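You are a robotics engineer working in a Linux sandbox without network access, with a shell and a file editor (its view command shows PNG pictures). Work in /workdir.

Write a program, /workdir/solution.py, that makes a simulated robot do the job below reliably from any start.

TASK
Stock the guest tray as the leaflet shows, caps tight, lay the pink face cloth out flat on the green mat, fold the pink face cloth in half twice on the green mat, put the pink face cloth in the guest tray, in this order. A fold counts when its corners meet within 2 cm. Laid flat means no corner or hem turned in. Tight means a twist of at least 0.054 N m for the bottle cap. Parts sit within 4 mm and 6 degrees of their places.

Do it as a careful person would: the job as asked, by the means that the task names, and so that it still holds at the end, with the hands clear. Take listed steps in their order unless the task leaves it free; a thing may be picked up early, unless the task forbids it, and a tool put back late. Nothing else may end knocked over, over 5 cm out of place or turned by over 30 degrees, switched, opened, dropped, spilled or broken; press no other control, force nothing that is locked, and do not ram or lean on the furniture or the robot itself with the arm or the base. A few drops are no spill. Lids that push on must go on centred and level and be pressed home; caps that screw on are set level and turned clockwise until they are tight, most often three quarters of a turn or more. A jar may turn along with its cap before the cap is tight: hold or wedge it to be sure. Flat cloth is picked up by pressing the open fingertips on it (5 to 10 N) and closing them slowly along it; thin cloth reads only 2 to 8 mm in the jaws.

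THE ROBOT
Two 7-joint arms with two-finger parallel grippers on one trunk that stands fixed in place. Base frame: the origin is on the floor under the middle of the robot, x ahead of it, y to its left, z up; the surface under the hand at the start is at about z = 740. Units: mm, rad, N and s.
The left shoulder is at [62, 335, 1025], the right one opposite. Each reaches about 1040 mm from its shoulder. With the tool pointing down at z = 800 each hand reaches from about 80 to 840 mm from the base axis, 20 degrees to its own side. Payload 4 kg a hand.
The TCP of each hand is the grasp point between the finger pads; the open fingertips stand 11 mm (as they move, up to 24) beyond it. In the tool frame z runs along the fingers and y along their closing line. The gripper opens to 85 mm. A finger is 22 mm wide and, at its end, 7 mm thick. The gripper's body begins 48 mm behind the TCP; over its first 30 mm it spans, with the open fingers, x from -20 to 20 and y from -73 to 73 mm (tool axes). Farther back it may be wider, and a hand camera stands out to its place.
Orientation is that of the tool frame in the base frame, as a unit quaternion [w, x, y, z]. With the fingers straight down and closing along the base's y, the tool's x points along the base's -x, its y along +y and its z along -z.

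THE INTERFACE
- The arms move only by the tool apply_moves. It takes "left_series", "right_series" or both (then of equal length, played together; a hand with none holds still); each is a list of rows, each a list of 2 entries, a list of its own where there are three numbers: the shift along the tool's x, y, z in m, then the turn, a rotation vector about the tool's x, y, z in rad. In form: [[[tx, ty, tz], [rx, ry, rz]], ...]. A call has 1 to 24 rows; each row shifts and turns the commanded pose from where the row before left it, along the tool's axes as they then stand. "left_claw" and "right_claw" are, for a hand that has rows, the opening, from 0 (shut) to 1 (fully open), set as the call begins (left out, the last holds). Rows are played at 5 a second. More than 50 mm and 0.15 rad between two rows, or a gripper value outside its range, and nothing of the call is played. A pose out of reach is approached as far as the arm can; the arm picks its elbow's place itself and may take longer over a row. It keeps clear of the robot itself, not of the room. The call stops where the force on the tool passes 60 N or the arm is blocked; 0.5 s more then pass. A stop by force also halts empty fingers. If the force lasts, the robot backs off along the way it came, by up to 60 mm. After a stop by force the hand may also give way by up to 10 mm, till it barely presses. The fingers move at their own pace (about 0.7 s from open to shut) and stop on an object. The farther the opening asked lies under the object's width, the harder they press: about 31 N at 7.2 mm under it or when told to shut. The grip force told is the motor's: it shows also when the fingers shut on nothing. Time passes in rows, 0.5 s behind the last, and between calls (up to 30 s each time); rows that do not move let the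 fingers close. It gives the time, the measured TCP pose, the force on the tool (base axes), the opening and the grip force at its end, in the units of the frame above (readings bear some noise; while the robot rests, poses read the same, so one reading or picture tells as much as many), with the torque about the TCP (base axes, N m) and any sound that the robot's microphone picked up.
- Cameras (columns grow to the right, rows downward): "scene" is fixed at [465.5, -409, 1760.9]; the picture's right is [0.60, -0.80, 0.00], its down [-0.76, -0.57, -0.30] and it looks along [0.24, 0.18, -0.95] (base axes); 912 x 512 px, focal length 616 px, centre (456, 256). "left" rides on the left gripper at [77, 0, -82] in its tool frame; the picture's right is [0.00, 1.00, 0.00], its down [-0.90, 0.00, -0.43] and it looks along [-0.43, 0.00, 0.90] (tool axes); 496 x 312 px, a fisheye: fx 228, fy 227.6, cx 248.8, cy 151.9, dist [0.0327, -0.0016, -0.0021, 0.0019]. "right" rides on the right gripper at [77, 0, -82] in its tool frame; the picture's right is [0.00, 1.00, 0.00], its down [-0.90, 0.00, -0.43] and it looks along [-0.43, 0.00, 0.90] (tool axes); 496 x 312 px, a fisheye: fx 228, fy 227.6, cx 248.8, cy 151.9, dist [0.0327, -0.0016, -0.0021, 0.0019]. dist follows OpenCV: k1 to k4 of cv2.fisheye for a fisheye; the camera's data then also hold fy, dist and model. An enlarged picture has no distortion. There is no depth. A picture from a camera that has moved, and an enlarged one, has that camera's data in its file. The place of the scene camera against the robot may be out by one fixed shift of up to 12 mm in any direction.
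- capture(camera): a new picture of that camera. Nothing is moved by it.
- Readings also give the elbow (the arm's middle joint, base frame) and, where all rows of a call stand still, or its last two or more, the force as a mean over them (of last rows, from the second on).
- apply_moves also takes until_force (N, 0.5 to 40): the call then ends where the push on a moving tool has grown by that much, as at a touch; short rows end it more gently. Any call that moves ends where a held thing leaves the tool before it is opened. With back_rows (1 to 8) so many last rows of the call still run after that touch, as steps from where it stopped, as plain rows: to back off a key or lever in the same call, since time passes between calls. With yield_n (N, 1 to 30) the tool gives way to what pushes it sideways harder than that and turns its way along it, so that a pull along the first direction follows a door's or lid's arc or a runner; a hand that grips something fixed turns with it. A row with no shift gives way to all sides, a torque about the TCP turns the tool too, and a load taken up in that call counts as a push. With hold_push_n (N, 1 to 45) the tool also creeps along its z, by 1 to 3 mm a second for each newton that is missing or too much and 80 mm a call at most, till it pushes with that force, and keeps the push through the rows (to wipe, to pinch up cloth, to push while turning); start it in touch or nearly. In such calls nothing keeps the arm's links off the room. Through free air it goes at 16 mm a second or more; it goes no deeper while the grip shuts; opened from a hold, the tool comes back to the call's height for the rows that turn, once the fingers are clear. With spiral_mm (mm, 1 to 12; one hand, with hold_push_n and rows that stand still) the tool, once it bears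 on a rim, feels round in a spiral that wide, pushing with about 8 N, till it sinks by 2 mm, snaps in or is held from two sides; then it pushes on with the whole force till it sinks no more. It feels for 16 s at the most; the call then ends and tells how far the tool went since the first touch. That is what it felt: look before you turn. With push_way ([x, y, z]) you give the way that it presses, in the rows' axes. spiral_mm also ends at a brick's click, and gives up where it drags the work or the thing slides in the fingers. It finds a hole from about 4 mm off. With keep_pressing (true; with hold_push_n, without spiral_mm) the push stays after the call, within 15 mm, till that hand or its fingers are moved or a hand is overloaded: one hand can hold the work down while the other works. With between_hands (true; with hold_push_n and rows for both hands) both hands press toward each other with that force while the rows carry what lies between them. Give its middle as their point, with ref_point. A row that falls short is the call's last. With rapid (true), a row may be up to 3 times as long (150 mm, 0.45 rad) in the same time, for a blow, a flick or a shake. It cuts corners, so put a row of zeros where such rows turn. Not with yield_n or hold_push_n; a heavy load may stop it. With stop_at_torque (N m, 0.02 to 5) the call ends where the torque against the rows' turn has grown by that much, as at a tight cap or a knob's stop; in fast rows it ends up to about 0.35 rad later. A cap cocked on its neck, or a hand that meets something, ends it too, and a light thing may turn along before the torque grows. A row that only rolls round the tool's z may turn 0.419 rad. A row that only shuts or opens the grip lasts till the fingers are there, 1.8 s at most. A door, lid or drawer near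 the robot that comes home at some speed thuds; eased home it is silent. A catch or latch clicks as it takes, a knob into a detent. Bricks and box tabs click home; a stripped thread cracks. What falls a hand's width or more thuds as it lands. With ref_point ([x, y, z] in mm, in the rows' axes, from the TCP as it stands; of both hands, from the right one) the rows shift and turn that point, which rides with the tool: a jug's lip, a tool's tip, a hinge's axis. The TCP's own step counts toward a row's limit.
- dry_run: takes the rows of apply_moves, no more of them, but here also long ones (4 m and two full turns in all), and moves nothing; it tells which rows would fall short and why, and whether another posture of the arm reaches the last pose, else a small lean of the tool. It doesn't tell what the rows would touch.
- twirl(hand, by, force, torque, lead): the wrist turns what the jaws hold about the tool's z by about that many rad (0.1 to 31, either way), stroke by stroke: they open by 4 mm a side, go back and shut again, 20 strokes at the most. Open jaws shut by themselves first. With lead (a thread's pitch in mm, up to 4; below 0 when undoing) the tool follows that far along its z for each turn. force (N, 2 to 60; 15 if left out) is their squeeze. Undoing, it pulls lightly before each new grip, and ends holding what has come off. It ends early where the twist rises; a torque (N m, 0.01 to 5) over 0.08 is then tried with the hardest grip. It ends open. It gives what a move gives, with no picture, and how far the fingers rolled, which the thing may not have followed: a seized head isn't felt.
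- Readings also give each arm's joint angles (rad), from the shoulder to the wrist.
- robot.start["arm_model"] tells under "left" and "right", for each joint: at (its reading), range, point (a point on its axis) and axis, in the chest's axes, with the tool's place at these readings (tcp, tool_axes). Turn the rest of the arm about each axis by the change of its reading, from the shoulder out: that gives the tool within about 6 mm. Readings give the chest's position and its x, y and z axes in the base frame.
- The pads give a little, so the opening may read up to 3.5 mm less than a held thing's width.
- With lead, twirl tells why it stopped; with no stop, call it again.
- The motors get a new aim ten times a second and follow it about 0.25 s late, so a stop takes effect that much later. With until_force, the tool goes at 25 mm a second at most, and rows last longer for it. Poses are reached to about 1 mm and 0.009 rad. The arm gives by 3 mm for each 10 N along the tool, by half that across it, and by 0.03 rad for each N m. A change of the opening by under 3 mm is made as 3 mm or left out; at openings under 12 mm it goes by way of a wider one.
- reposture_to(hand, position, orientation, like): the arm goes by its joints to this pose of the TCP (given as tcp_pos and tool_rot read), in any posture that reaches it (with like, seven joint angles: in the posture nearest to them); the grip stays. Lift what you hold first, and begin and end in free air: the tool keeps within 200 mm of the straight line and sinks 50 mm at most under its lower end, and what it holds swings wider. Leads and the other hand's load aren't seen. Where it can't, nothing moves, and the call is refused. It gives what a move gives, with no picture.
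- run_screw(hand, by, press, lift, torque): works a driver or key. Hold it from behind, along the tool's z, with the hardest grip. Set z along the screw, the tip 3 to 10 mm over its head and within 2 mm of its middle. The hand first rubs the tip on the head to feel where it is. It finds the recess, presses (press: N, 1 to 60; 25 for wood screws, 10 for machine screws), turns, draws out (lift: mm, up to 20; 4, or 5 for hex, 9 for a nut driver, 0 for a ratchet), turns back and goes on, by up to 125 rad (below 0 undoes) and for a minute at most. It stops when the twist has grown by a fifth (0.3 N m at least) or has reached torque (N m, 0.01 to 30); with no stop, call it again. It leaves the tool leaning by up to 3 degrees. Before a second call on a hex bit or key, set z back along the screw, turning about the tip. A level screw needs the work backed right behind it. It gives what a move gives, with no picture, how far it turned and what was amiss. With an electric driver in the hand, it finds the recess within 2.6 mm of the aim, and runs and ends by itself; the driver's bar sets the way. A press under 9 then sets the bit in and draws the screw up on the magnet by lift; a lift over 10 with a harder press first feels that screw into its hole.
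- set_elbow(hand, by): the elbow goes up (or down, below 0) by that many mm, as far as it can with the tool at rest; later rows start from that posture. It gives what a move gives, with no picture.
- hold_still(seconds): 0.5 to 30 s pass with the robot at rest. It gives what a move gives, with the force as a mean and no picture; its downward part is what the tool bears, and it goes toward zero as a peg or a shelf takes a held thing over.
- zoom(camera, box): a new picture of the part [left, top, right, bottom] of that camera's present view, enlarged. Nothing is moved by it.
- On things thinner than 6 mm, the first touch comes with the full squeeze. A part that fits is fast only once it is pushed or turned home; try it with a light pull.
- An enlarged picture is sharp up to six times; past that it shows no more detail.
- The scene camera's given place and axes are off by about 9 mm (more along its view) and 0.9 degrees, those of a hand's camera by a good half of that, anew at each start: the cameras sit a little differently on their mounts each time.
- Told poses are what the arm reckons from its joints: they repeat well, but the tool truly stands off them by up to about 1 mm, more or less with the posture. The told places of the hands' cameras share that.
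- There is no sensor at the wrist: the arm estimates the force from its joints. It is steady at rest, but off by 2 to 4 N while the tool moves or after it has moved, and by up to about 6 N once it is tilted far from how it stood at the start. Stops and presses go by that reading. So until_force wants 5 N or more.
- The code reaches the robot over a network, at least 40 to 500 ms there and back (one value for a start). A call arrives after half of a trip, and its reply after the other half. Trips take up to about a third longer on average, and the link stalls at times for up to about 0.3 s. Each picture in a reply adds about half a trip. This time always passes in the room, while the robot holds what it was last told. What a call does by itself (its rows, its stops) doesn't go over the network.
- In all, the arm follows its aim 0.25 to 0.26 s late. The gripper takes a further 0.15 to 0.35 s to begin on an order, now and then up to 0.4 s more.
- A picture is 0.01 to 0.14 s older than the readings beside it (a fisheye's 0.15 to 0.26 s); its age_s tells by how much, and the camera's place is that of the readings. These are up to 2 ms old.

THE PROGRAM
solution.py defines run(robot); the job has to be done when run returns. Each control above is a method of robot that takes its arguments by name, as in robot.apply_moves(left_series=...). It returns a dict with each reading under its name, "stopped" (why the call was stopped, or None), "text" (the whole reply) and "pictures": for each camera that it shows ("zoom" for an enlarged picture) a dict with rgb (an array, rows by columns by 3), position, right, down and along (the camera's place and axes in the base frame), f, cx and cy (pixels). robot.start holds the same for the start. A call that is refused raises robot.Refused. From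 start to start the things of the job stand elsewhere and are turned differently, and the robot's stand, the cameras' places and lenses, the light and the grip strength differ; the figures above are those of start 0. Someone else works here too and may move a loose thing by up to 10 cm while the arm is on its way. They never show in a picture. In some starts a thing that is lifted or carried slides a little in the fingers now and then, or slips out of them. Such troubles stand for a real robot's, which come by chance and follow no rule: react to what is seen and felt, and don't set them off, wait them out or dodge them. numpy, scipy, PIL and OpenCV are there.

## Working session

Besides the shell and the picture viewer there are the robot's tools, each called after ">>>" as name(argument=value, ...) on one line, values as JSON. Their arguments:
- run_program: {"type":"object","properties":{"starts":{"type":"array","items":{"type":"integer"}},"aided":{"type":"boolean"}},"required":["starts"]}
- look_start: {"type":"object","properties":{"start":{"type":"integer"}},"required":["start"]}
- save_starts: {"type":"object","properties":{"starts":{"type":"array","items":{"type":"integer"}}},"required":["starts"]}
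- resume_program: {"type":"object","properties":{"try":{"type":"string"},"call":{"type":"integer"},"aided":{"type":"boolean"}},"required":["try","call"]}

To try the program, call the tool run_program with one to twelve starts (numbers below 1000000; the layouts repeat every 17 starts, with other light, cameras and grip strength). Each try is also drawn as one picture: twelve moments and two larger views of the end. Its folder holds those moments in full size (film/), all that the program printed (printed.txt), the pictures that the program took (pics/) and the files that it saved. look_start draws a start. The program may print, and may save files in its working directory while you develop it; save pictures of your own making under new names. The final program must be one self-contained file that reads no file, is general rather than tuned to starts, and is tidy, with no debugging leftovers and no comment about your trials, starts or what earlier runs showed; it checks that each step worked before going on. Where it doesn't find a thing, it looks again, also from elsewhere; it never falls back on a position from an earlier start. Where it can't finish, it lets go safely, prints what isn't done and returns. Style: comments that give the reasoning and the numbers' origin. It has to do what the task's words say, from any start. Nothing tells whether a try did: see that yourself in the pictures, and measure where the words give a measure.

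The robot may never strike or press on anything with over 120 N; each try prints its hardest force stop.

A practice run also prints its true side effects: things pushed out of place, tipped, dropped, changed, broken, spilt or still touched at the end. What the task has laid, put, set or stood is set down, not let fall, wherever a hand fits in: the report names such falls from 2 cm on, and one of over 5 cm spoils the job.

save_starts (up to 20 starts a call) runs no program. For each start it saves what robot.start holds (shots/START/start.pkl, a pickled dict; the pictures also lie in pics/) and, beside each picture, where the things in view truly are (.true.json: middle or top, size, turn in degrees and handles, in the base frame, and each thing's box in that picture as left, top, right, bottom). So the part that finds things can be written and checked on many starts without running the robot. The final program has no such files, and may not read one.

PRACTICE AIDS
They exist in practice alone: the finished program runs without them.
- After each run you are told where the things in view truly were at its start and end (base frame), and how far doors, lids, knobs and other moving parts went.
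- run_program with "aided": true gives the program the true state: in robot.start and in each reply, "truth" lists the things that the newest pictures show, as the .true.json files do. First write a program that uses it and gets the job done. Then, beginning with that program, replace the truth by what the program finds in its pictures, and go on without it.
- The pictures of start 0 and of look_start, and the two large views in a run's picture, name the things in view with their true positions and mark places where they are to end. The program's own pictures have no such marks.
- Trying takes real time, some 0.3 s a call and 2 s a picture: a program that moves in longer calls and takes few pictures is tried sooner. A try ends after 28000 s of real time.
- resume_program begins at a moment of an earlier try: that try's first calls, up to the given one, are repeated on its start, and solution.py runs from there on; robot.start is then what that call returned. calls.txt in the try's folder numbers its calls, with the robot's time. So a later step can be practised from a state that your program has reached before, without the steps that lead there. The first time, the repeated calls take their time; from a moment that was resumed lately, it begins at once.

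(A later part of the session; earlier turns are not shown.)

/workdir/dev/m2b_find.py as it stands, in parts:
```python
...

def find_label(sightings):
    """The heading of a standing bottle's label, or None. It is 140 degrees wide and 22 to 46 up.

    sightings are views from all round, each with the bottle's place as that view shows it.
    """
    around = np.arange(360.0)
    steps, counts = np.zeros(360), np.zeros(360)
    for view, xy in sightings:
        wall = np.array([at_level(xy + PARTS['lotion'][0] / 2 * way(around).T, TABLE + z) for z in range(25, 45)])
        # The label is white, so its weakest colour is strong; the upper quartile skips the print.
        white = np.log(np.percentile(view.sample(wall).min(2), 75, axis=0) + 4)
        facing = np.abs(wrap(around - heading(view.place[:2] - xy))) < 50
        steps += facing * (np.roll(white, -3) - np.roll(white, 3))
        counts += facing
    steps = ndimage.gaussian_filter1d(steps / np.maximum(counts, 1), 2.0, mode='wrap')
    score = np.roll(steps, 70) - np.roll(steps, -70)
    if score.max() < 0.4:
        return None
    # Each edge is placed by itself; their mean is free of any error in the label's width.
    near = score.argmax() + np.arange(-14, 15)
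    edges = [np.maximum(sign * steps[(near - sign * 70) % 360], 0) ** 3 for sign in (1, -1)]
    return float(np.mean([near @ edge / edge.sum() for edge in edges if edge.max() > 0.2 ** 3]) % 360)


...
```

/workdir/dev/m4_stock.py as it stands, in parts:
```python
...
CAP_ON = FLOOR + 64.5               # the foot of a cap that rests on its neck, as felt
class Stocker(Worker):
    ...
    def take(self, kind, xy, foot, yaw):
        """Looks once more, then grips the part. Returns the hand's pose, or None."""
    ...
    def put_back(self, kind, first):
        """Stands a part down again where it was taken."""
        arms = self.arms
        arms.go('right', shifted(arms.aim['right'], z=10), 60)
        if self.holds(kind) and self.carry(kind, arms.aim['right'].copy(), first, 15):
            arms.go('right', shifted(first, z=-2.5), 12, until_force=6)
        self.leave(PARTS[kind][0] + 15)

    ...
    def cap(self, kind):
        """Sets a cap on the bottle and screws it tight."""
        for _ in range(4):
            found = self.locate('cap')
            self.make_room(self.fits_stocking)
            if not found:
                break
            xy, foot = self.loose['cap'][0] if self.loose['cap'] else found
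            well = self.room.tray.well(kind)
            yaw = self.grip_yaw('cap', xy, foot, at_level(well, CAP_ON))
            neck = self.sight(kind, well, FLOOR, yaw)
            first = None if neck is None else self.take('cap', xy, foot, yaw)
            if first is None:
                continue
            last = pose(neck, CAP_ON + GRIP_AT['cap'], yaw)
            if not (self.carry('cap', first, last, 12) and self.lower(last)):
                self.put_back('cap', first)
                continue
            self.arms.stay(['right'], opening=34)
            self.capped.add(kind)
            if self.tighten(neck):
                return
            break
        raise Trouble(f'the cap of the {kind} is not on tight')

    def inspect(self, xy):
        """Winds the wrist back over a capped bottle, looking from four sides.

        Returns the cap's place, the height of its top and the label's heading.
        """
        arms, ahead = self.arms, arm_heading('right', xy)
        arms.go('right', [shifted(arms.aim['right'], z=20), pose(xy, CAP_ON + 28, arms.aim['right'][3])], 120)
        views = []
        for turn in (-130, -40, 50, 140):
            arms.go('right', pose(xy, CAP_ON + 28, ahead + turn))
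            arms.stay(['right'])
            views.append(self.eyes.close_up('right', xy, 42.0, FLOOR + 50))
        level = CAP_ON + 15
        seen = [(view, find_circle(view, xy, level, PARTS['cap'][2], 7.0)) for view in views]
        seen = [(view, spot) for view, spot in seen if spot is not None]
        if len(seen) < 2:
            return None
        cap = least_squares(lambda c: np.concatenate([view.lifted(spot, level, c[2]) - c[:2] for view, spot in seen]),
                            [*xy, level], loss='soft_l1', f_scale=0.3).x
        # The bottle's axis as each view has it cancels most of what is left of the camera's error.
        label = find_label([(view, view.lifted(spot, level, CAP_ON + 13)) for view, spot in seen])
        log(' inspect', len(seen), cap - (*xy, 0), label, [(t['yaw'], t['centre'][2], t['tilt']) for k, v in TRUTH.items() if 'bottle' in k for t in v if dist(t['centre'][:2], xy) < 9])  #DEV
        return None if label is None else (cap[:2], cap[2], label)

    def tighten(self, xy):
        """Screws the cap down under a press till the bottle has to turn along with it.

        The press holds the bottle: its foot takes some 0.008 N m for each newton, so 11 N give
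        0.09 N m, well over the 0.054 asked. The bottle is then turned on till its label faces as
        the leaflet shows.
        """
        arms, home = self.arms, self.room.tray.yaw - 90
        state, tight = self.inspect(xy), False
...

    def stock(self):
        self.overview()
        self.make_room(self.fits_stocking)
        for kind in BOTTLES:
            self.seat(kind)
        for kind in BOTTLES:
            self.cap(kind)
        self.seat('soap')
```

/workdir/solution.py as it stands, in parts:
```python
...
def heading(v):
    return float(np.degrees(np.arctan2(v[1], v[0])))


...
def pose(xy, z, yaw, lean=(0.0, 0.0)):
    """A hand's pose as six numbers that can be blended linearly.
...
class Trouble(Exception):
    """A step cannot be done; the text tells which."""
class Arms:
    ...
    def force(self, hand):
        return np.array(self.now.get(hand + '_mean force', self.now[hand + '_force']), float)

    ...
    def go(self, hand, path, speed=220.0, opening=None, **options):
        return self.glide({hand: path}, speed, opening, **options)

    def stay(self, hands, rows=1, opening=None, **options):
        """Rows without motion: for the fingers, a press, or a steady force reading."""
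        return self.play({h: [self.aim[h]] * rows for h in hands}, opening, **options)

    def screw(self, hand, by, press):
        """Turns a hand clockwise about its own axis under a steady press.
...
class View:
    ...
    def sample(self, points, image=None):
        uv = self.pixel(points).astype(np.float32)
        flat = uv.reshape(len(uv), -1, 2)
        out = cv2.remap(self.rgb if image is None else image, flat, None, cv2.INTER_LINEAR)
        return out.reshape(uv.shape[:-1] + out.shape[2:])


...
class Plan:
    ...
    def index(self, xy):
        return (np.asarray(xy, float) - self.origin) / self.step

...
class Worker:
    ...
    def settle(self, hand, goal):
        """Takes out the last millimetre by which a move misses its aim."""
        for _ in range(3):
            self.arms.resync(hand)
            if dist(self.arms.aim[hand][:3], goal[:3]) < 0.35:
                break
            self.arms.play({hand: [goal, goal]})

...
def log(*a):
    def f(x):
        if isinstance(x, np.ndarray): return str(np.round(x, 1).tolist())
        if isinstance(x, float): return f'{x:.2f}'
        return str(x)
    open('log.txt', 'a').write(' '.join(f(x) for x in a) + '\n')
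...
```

View /tmp/a.png

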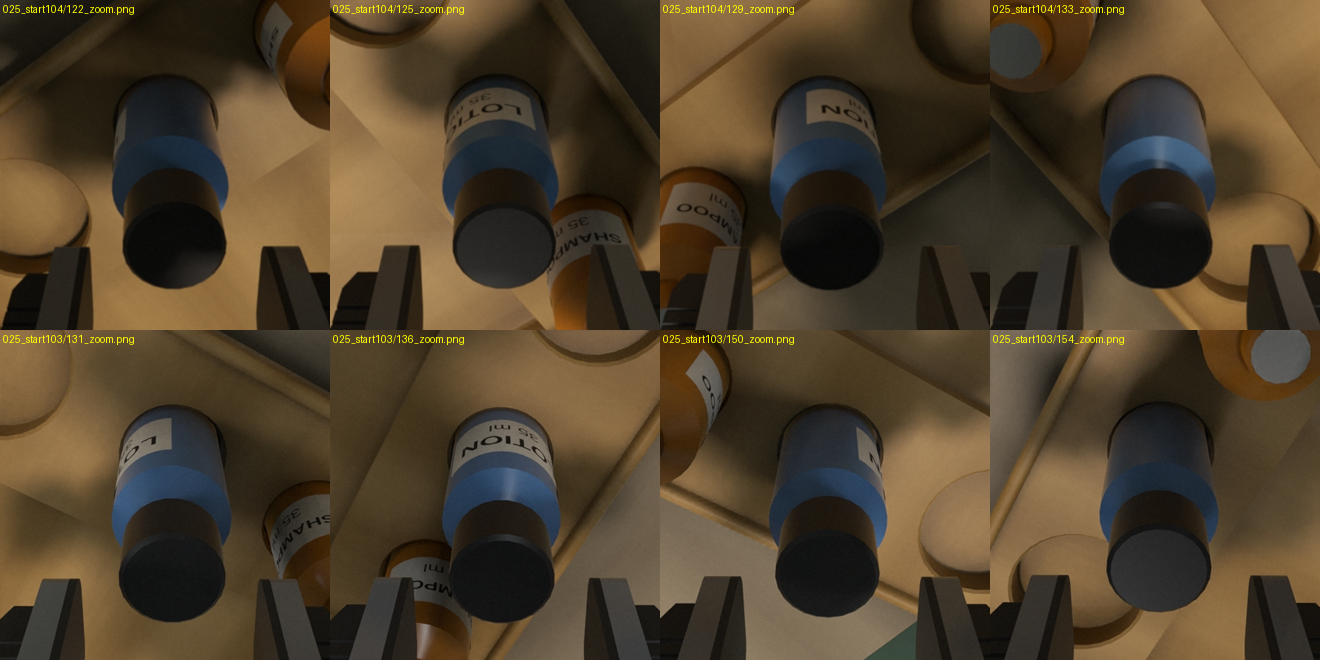

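```bash
cd /workdir && python3 - <<'E'
s=open('dev/m2b_find.py').read()
s=s.replace("def find_label(sightings):","def find_label(sightings, kind):")
s=s.replace('''        # The label is white, so its weakest colour is strong; the upper quartile skips the print.
        white = np.log(np.percentile(view.sample(wall).min(2), 75, axis=0) + 4)
''','''        # White stands out in the colour that the bottle lacks; the upper quartile skips the print.
        white = np.log(np.percentile(view.sample(wall)[..., 0 if kind == 'lotion' else 2], 75, axis=0) + 4)
''')
s=s.replace("if score.max() < 0.4:\n        return None\n    # Each","if score.max() < 0.35:\n        return None\n    # Each").replace("edge.max() > 0.2 ** 3","edge.max() > 0.15 ** 3")
open('dev/m2b_find.py','w').write(s)
s=open('dev/m4_stock.py').read()
s=s.replace("def inspect(self, xy):","def inspect(self, kind, xy):").replace("for view, spot in seen])\n        log","for view, spot in seen], kind)\n        log")
s=s.replace("        return None if label is None else (cap[:2], cap[2], label)","        return cap[:2], cap[2], label")
s=s.replace("Returns the cap's place, the height of its top and the label's heading.","Returns the cap's place, the height of its top and the label's heading (or None), if it sees a cap.")
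a=s.index("            self.arms.stay(['right'], opening=34)\n            self.capped"); b=s.index("        raise Trouble(f'the cap of")
s=s[:a]+'''            self.arms.stay(['right'], opening=34)
            self.capped.add(kind)
            if self.tighten(kind, neck):
                return
            # A cap that did not go down has not caught the thread: it comes off for a new try.
            self.capped.discard(kind)
            held = self.take('cap', neck, CAP_ON, yaw)
            if held is not None:
                self.put_back('cap', first)
'''+s[b:]
a=s.index("    def tighten(self"); b=s.index("    def stock(self)")
s=s[:a]+'''    def tighten(self, kind, xy):
        """Screws the cap down under a press till it sinks no more and the bottle turns along.

        The press holds the bottle: its foot takes some 0.008 N m for each newton, so 11 N give
        0.09 N m, well over the 0.054 asked. The bottle is then turned on till its label faces as
        in the leaflet.
        """
        arms, home, stroke = self.arms, self.room.tray.yaw - 90, 275.0
        state, tight = self.inspect(kind, xy), False
        rest = state and state[1]
        for count in range(7):
            if state is None:
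                break
            xy, top, label = state
            owed = 0 if label is None else (label - home) % 360
            if (tight and not 3.5 < owed < 355) or (count == 3 and top > rest - 1.8):
                break
            grip = pose(xy, CAP_ON + 5.5 + top - rest, arms.aim['right'][3])
            arms.go('right', grip, 80)
            self.settle('right', grip)
            arms.stay(['right'], opening=0)
            # The cap slides through the fingers at about 0.7 times the grip force.
            press = 5.0 if tight else float(np.clip(0.58 * arms.now['right_grip_force'], 11, 16))
            arms.stay(['right'], 4, hold_push_n=press, keep_pressing=True)
            arms.screw('right', min(owed - 1, stroke) if tight else stroke, press)
            arms.stay(['right'], opening=34)
            state = self.inspect(kind, xy)
            # While the thread runs, a stroke takes the cap down by 2.3.
            tight = tight or (state is not None and top - 1.2 < state[1] < rest - 1.8)
        return tight

'''+s[b:]
open('dev/m4_stock.py','w').write(s)
E
cat dev/x_cloth.py; for r in 011 013 014 016; do echo "=== $r"; sed -n '/^def run/,$p' runs/${r}_start10/solution.py | cut -c1-240; done
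```

```text
def pinch_pose(xy, yaw, lean, w, z=TABLE + 4):
    p = pose(xy, z, yaw, lean * way(yaw)); R = axes(p)
    p[:3] += R[:, 2] * tip_rise(w) + R[:, 0] * 11 * np.clip(R[2, 0] / .1, -1, 1)
    return p
def pinch(a, spec, w=40, push=7):
    a.glide({h: shifted(p, z=40) for h, p in spec.items()}, opening=w)
    a.glide({h: shifted(p, z=1) for h, p in spec.items()}, 60)
    a.stay(spec, 3, hold_push_n=push)
    a.stay(spec, 2, opening=0, hold_push_n=push)
def see(a,e,hand,xy,tag,half=230,height=400):
    a.go(hand,vantage(hand,xy,height),opening=85)
    v=e.close_up(hand,np.array(xy),half,TABLE)
    pl=Plan(v,xy,half,TABLE+5)
    o=evened(pl.outlines(pl.pink(),3000)[0])
    draw(pl,tag,[o],[TRUTH['pink face cloth'][0]['own_corners']] if TRUTH else [])
    return o
def taut(a,limit):
    l,r=a.aim['left'],a.aim['right']; d=l[:2]-r[:2]; u=unit(d); more=limit-np.linalg.norm(d)
    cut=a.glide({'left':shifted(l,u*more/2),'right':shifted(r,-u*more/2)},25,until_force=5)
    log('taut',cut,dist(a.measured('left')[:3],a.measured('right')[:3]),a.force('left'),a.force('right'))
    if cut: a.glide({'left':shifted(a.aim['left'],-u*5),'right':shifted(a.aim['right'],u*5)},40)
    log('eased',dist(a.measured('left')[:3],a.measured('right')[:3]),a.force('left'),a.force('right'))
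    return dist(a.measured('left')[:3],a.measured('right')[:3])
def elbows(a):
    if a.now['right_elbow'][1] < -430: a.call('set_elbow',hand='right',by=100)
def edge_pose(hand,xy,yaw,w,lean=10,z=TABLE+4):
    p=leaned(hand,pose(xy,z,yaw,lean*way(yaw))); R=axes(p)
    p[:3]+=R[:,2]*tip_rise(w)+R[:,0]*11*np.clip(R[2,0]/.1,-1,1)
    return p
def hem_pose(hand,edge,inward,yaw,w,gap,thick,lean=0,z=TABLE):
    """outer finger on the table, gap outside the edge; inner finger thick higher"""
    tilt=np.degrees(np.arcsin(thick/w))
    p=leaned(hand,pose(edge+inward*(w/2-gap),z+thick/2,yaw,lean*way(yaw)+tilt*inward)); R=axes(p)
    p[:3]+=R[:,2]*tip_rise(w)+R[:,0]*11*np.clip(R[2,0]/.1,-1,1)
    return p
=== 011
def run(robot):
    a=Arms(robot); e=Eyes(a)
    a.stay(['right'],3,opening=40)
    a.go('right',shifted(a.aim['right'],(0,-20),80))
    c=peek(robot)
    l,r=c[1][:2].astype(float),c[0][:2].astype(float); u=unit(l-r); n=perp(u)
    pl=pinch_pose(l-u*16+n*15,heading(-u),10,40); pr=pinch_pose(r+u*16+n*15,heading(u),10,40)
    log('gap',hand_gap(pl,pr),reachable('left',pl),reachable('right',pr))
    a.glide({'left':shifted(pl,z=120),'right':shifted(pr,z=120)})
    pinch(a,{'left':pl,'right':pr})
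    log('w',a.width('left'),a.width('right'))
    e.close_up('left',pl,50,TABLE); e.close_up('right',pr,50,TABLE)
    a.glide({h:shifted(a.aim[h],z=40) for h in HANDS},60)
    e.close_up('left',pl,50,TABLE+40); e.close_up('right',pr,50,TABLE+40)
    d=225
    L=lambda x,z,k=0: leaned('left',pose((x,-115+d/2),z,-90,25*way(-90)+k*way(0)))
    R=lambda x,z,k=0: leaned('right',pose((x,-115-d/2),z,90,25*way(90)+k*way(0)))
    a.glide({'left':L(700,1040,20),'right':R(700,1040,20)},120)
    d=taut(a,290)
    peek(robot,(700,-115,900))
    a.glide({'left':[L(765,1030,25),L(765,1005,25),L(520,775),L(495,752)],'right':[R(765,1030,25),R(765,1005,25),R(520,775),R(495,752)]},120)
    peek(robot)
    a.stay(HANDS,3,opening=30)
    peek(robot)
    a.glide({h:shifted(a.aim[h],(-20,0),50) for h in HANDS},100)
    a.go('left',pose((400,250),950,-20))
    o=see(a,e,'right',(630,-115),'flat')
=== 013
def run(robot):
    a=Arms(robot); e=Eyes(a)
    a.stay(HANDS,1)
    d=220
    L=lambda x,z,k=0: leaned('left',pose((x,-115+d/2),z,-90,15*way(-90)+k*way(0)))
    R=lambda x,z,k=0: leaned('right',pose((x,-115-d/2),z,90,15*way(90)+k*way(0)))
    log(hand_gap(L(520,1030),R(520,1030)),a.now['right_joint angles'],a.now['right_elbow'])
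    a.call('set_elbow',hand='right',by=150)
    log(a.now['right_joint angles'],a.now['right_elbow'])
    a.glide({'left':L(520,1040,10),'right':R(520,1040,10)},120)
    a.stay(HANDS,4)
    peek(robot,(600,-115,900))
    a.glide({'left':[L(500,1005,10),L(600,880,10)],'right':[R(500,1005,10),R(600,880,10)]},120)
    peek(robot,(640,-115,800))
    a.glide({'left':[L(730,770,20),L(760,752,20)],'right':[R(730,770,20),R(760,752,20)]},120)
    peek(robot)
    a.stay(HANDS,3,opening=30)
    peek(robot)
    a.glide({h:shifted(a.aim[h],(0,0),60) for h in HANDS},100)
    a.go('left',pose((400,250),950,-20))
    o=see(a,e,'right',(630,-115),'flat',height=450)
=== 014
def run(robot):
    a=Arms(robot); e=Eyes(a)
    a.stay(HANDS,1)
    c=peek(robot)[:,:2]
    # near corners to far corners, closing across the hem
    w=30; ins=10; side=16
    pl=edge_pose('left',c[2]+(ins,-side),-90,w,15); pr=edge_pose('right',c[3]+(ins,side),90,w,15)
    log('gap',hand_gap(pl,pr))
    a.glide({'left':shifted(pl,z=120),'right':shifted(pr,z=120)},opening=w); elbows(a)
    pinch(a,{'left':pl,'right':pr},w)
    log('w',a.width('left'),a.width('right'))
    peek(robot)
    s={h:a.aim[h].copy() for h in HANDS}
    span=c[1][0]-c[2][0]-2*ins
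    def at(h,k,z): 
        p=shifted(s[h],(k*span,0)); p[2]=z; return leaned(h,p)
    a.glide({h:[at(h,.03,770),at(h,.2,820),at(h,.5,850)] for h in HANDS},120)
    peek(robot)
    a.glide({h:[at(h,.8,810),at(h,.96,770),at(h,1,756)] for h in HANDS},120)
    peek(robot)
    a.stay(HANDS,3,opening=30)
    peek(robot)
    a.glide({h:shifted(a.aim[h],(0,0),60) for h in HANDS},100)
    a.go('left',pose((400,250),950,-20))
    o=see(a,e,'right',(700,-115),'fold',half=180,height=400)
=== 016
def run(robot):
    a=Arms(robot); e=Eyes(a)
    a.stay(HANDS,1)
    c=peek(robot)[:,:2]
    h='right'; w=36
    p=hem_pose(h,np.array([c[1][0]-66,c[1][1]+3]),way(-90),0,w,3,8,10)
    a.go(h,shifted(p,z=100),opening=w); elbows(a)
    pinch(a,{h:p},w)
    log('w',a.width(h))
    e.close_up(h,p,90,TABLE)
    s=a.aim[h].copy()
    span=c[1][1]-c[0][1]-15-33
    def at(k,z): 
        p=shifted(s,(0,-k*span)); p[2]=z; p[5]=np.interp(k,[0,1],[s[5],25]); return leaned(h,p)
    a.go(h,[at(.03,770),at(.2,820)],120)
    peek(robot); e.close_up(h,a.aim[h],120,780)
    a.go(h,[at(.5,850)],120)
    peek(robot)
    a.go(h,[at(.8,820),at(.96,790),at(1,775)],120)
    peek(robot)
    a.stay([h],3,opening=30)
    a.go(h,shifted(a.aim[h],(0,-20),60),100)
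    peek(robot)
    o=see(a,e,'right',(700,-180),'fold',half=130,height=300)
```

```bash
cd /workdir; ls; ls dev; cat dev/x.sh; wc -l dev/*.py; cat dev/m1_motion.py
```

```text
dev
pics
runs
shots
solution.py
start0
base0.py
e1.py
e_stock1.py
last.sh
lib.py
m1_motion.py
m2_vision.py
m2b_find.py
m3_room.py
m4_stock.py
m9_dev.py
mont.py
ortho.py
sl.sh
x.sh
x_cloth.py
cd /workdir/dev; cat m1_motion.py m2_vision.py m2b_find.py m3_room.py m4_stock.py m9_dev.py e1.py > ../solution.py; python3 -c "exec(open(\"../solution.py\").read())" && echo built
   88 dev/base0.py
   10 dev/e1.py
   67 dev/e_stock1.py
   16 dev/lib.py
  266 dev/m1_motion.py
  183 dev/m2_vision.py
  227 dev/m2b_find.py
  300 dev/m3_room.py
  381 dev/m4_stock.py
   50 dev/m9_dev.py
   15 dev/mont.py
   26 dev/ortho.py
   35 dev/x_cloth.py
 1664 total
import cv2
import numpy as np
from scipy import ndimage
from scipy.optimize import least_squares
from scipy.spatial.transform import Rotation

# Lengths are in mm and angles in degrees, all in the base frame.

# ---------------------------------------------------------------- geometry

HANDS = ('left', 'right')
TABLE = 740.0       # the counter's height, as the task gives it; contacts are felt, not assumed
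SHOULDER = {'left': np.array([60.0, 330.0, 1025.0]), 'right': np.array([60.0, -330.0, 1025.0])}
TIP = 24.0          # the shut fingertips stand this far beyond the TCP
WRIST = 309.5       # wrist centre behind the TCP, from arm_model
REACH = (290.0, 718.0)  # shoulder to wrist; the links allow 244 to 735, the ends are kept spare


def unit(v):
    return np.asarray(v, float) / (np.linalg.norm(v) + 1e-12)


def way(angle):
    return np.array([np.cos(np.radians(angle)), np.sin(np.radians(angle))])


def heading(v):
    return float(np.degrees(np.arctan2(v[1], v[0])))


def wrap(angle, period=360.0):
    return (angle + period / 2) % period - period / 2


def perp(v):
    """The vector turned a quarter turn anticlockwise."""
    return np.array([-v[1], v[0]])


def spin(angle):
    return np.column_stack([way(angle), perp(way(angle))])


def dist(a, b):
    return float(np.linalg.norm(np.asarray(a, float) - b))


def pose(xy, z, yaw, lean=(0.0, 0.0)):
    """A hand's pose as six numbers that can be blended linearly.

    xy and z place the shut fingertips. yaw is the heading of the camera's side of the hand; it
    is never wrapped, so a blend cannot cross the wrist's end stop, which lies where the camera
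    points back along the arm. lean tips the fingers from straight down toward its direction.
    """
    return np.array([xy[0], xy[1], z, yaw, lean[0], lean[1]], float)


def shifted(p, xy=(0.0, 0.0), z=0.0):
    return p + np.array([xy[0], xy[1], z, 0.0, 0.0, 0.0])


def axes(p):
    lean = Rotation.from_rotvec(np.radians([p[5], -p[4], 0.0])).as_matrix()
    c, s = way(p[3])
    return lean @ np.array([[c, s, 0.0], [s, -c, 0.0], [0.0, 0.0, -1.0]])


def tcp(p):
    return p[:3] - TIP * axes(p)[:, 2]


def pose_of(position, matrix, near_yaw):
    z = matrix[:, 2]
    lean = unit(z[:2]) * np.degrees(np.arctan2(np.hypot(z[0], z[1]), -z[2]))
    upright = Rotation.from_rotvec(np.radians([-lean[1], lean[0], 0.0])).as_matrix() @ matrix
    tip = position + TIP * z
    return pose(tip, tip[2], near_yaw + wrap(heading(upright[:, 0]) - near_yaw), lean)


def tip_rise(opening):
    """How far the tips draw back as the jaws open: they swing on 57 mm links, 13 mm in all."""
    return 56.9 - np.sqrt(57.15 ** 2 - (opening / 2 - 5.2) ** 2)


def hand_balls(p, opening):
    """Balls (centres, radii) that wrap the hand, measured from pictures of it."""
    half = opening / 2
    balls = [(0, 0, -75, 30), (84, 0, -98, 22), (55, 0, -115, 15),      # palm, camera, its stalk
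             (-40, 0, -92, 22), (-40, 0, -118, 22), (0, 0, -310, 55)]   # box on the back, wrist
    balls += [(0, 0, z, 41) for z in range(-115, -290, -40)]
    for side in (-1, 1):
        balls += [(0, side * (half + 3), 10 - tip_rise(opening), 12),
                  (0, side * (half + 8), -15 - tip_rise(opening), 16),
                  (0, side * (30 + 0.5 * half), -52, 25), (0, side * 42, -82, 25),
                  (57, side * 24, -152, 28)]                            # sensor head
    balls = np.array(balls, float)
    return tcp(p) + balls[:, :3] @ axes(p).T, balls[:, 3]


def hand_gap(a, b, opening=40.0):
    (ca, ra), (cb, rb) = hand_balls(a, opening), hand_balls(b, opening)
    return float((np.linalg.norm(ca[:, None] - cb, axis=2) - ra[:, None] - rb).min())


def arm_heading(hand, p):
    return heading(p[:2] - SHOULDER[hand][:2])


def stretch(hand, p):
    return dist(p[:3] - (TIP + WRIST) * axes(p)[:, 2], SHOULDER[hand])


def reachable(hand, p):
    return (REACH[0] <= stretch(hand, p) <= REACH[1]
            and abs(p[3] - arm_heading(hand, p)) <= 150)    # the wrist's stop is at 175


def leaned(hand, p):
    """The pose, leaning outward along the arm just as much as its reach asks."""
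    p = p.copy()
    for _ in range(70):
        if stretch(hand, p) <= REACH[1]:
            break
        p[4:] += way(arm_heading(hand, p))
    return p


# ---------------------------------------------------------------- moving

class Trouble(Exception):
    """A step cannot be done; the text tells which."""


class Arms:
    """Plays absolute poses as the relative rows that apply_moves takes."""

    ROW_TIME, ROW_SHIFT, ROW_TURN, ROWS = 0.2, 48.0, 0.145, 24   # just inside the limits

    def __init__(self, robot):
        self.robot = robot
        self.now = robot.start
        self.aim = {h: pose((0, 0), 0, self.wrist_yaw(h)) for h in HANDS}
        self.aim = {h: self.measured(h) for h in HANDS}
        self.adrift = set()     # hands whose commanded pose is only roughly known after a contact
        self.wall = (way(-90), 590.0)   # normal and offset; taken to be close until it is seen
        self.topped = None      # where the right elbow was when it was last raised

    def wrist_yaw(self, hand):
        """The yaw to within a fraction of a turn, from the last joint, to fix its winding."""
        last = np.degrees(self.now[hand + '_joint angles'][6])
        return arm_heading(hand, self.now[hand + '_tcp_pos']) + (last if hand == 'right' else -last)

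    def measured(self, hand):
        w, x, y, z = self.now[hand + '_tool_rot']
        return pose_of(np.array(self.now[hand + '_tcp_pos'], float),
                       Rotation.from_quat([x, y, z, w]).as_matrix(), self.aim[hand][3])

    def width(self, hand):
        return self.now[hand + '_gripper_width']

    def force(self, hand):
        return np.array(self.now.get(hand + '_mean force', self.now[hand + '_force']), float)

    def call(self, name, **args):
        self.now = getattr(self.robot, name)(**args)
        trace(self, name, args)  #DEV
        return self.now

    def resync(self, hand):
        self.aim[hand] = self.measured(hand)

    def mind_elbow(self, goal):
        """Raises the right elbow if the next move might take it to the wall, of which the arm knows nothing.

        The elbow is 72 thick. It drifts to the right by 0.8 for each degree of an anticlockwise
        roll, and follows the hand by about half.
        """
        normal, offset = self.wall
        step, elbow = goal - self.aim['right'], self.now['right_elbow']
        drift = 0.9 * max(step[3], 0) + 0.6 * max(normal @ step[:2], 0) + 0.15 * np.linalg.norm(step[:3]) + dist(step[4:], 0)
        if offset - normal @ elbow[:2] < 100 + drift and (self.topped is None or dist(elbow, self.topped) > 25):
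            self.topped = self.call('set_elbow', hand='right', by=150)['right_elbow']

    def play(self, tracks, opening=None, **options):
        """Plays lists of poses, one a row. Returns why the motion ended early, or None."""
        count = len(next(iter(tracks.values())))
        calls = -(-count // self.ROWS)
        if 'right' in tracks:
            yaws = [self.aim['right'][3]] + [p[3] for p in tracks['right']]
            calls = max(calls, int(np.ceil(np.maximum(np.diff(yaws), 0).sum() / 95)))
        for part in np.array_split(np.arange(count), calls):
            args = dict(options)
            if 'right' in tracks and not options:
                self.mind_elbow(tracks['right'][part[-1]])
            for hand, track in tracks.items():
                rows, last = [], self.aim[hand]
                for p in (track[i] for i in part):
                    turn = Rotation.from_matrix(axes(last).T @ axes(p)).as_rotvec()
                    shift = axes(last).T @ (tcp(p) - tcp(last)) / 1000
                    rows.append([shift.tolist(), turn.tolist()])
                    last = p
                args[hand + '_series'] = rows
                if opening is not None:
                    args[hand + '_claw'] = min(1.0, opening / 85.0)
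            reply = self.call('apply_moves', **args)
            cut = reply['stopped'] or ('out of reach' if 'out of reach' in reply['text'] else None)
            for hand, track in tracks.items():
                self.aim[hand] = track[part[-1]].copy()
                touching = bool(cut) or 'hold_push_n' in options or 'yield_n' in options
                moved = dist(track[0][:3], track[part[-1]][:3]) > 5
                if touching or (hand in self.adrift and moved):
                    self.resync(hand)
                    (self.adrift.add if touching else self.adrift.discard)(hand)
            if cut:
                return cut
        return None

    def glide(self, paths, speed=220.0, opening=None, **options):
        """Moves hands together through their waypoints, easing in and out."""
        knots = {h: np.vstack([self.aim[h], np.atleast_2d(path)]) for h, path in paths.items()}
        legs = np.full(len(next(iter(knots.values()))) - 1, 1e-6)       # rows for each leg
        for k in knots.values():
            for i, (a, b) in enumerate(zip(k[:-1], k[1:])):
                turn = np.radians(np.hypot(b[3] - a[3], dist(a[4:], b[4:])))
                shift = dist(a[:3], b[:3])
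                legs[i] = max(legs[i], shift / (speed * self.ROW_TIME), turn / self.ROW_TURN,
                              (shift + TIP * turn) / self.ROW_SHIFT)
        marks = np.concatenate([[0.0], np.cumsum(legs)])
        count = int(np.ceil(marks[-1])) + (2 if marks[-1] > 1 else 0)
        while True:
            pace = np.minimum(1.0, np.minimum(np.arange(count) + 1, count - np.arange(count)) / 2.5)
            at = np.cumsum(pace) / pace.sum() * marks[-1]
            tracks = {h: np.column_stack([np.interp(at, marks, k[:, i]) for i in range(6)])
                      for h, k in knots.items()}
            if all(self.fits(self.aim[h], track) for h, track in tracks.items()):
                return self.play(tracks, opening, **options)
            count += 1

    def fits(self, last, track):
        for p in track:
            turn = Rotation.from_matrix(axes(last).T @ axes(p)).magnitude()
            if turn > self.ROW_TURN + 0.003 or dist(tcp(p), tcp(last)) > self.ROW_SHIFT + 1:
                return False
            last = p
        return True

    def go(self, hand, path, speed=220.0, opening=None, **options):
        return self.glide({hand: path}, speed, opening, **options)

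    def stay(self, hands, rows=1, opening=None, **options):
        """Rows without motion: for the fingers, a press, or a steady force reading."""
        return self.play({h: [self.aim[h]] * rows for h in hands}, opening, **options)

    def screw(self, hand, by, press):
        """Turns a hand clockwise about its own axis under a steady press.

        Rows of more than about 8 degrees would be made up by swinging the elbow.
        """
        count = int(np.ceil(by / 8.0))
        for part in np.array_split(np.arange(count), -(-count // self.ROWS)):
            rows = [[[0, 0, 0], [0, 0, np.radians(by) / count]]] * len(part)
            reply = self.call('apply_moves', **{hand + '_series': rows}, hold_push_n=press, keep_pressing=True)
            self.aim[hand][3] -= by * len(part) / count / (2 if reply['stopped'] else 1)
            self.resync(hand)
            if reply['stopped']:
                break
```

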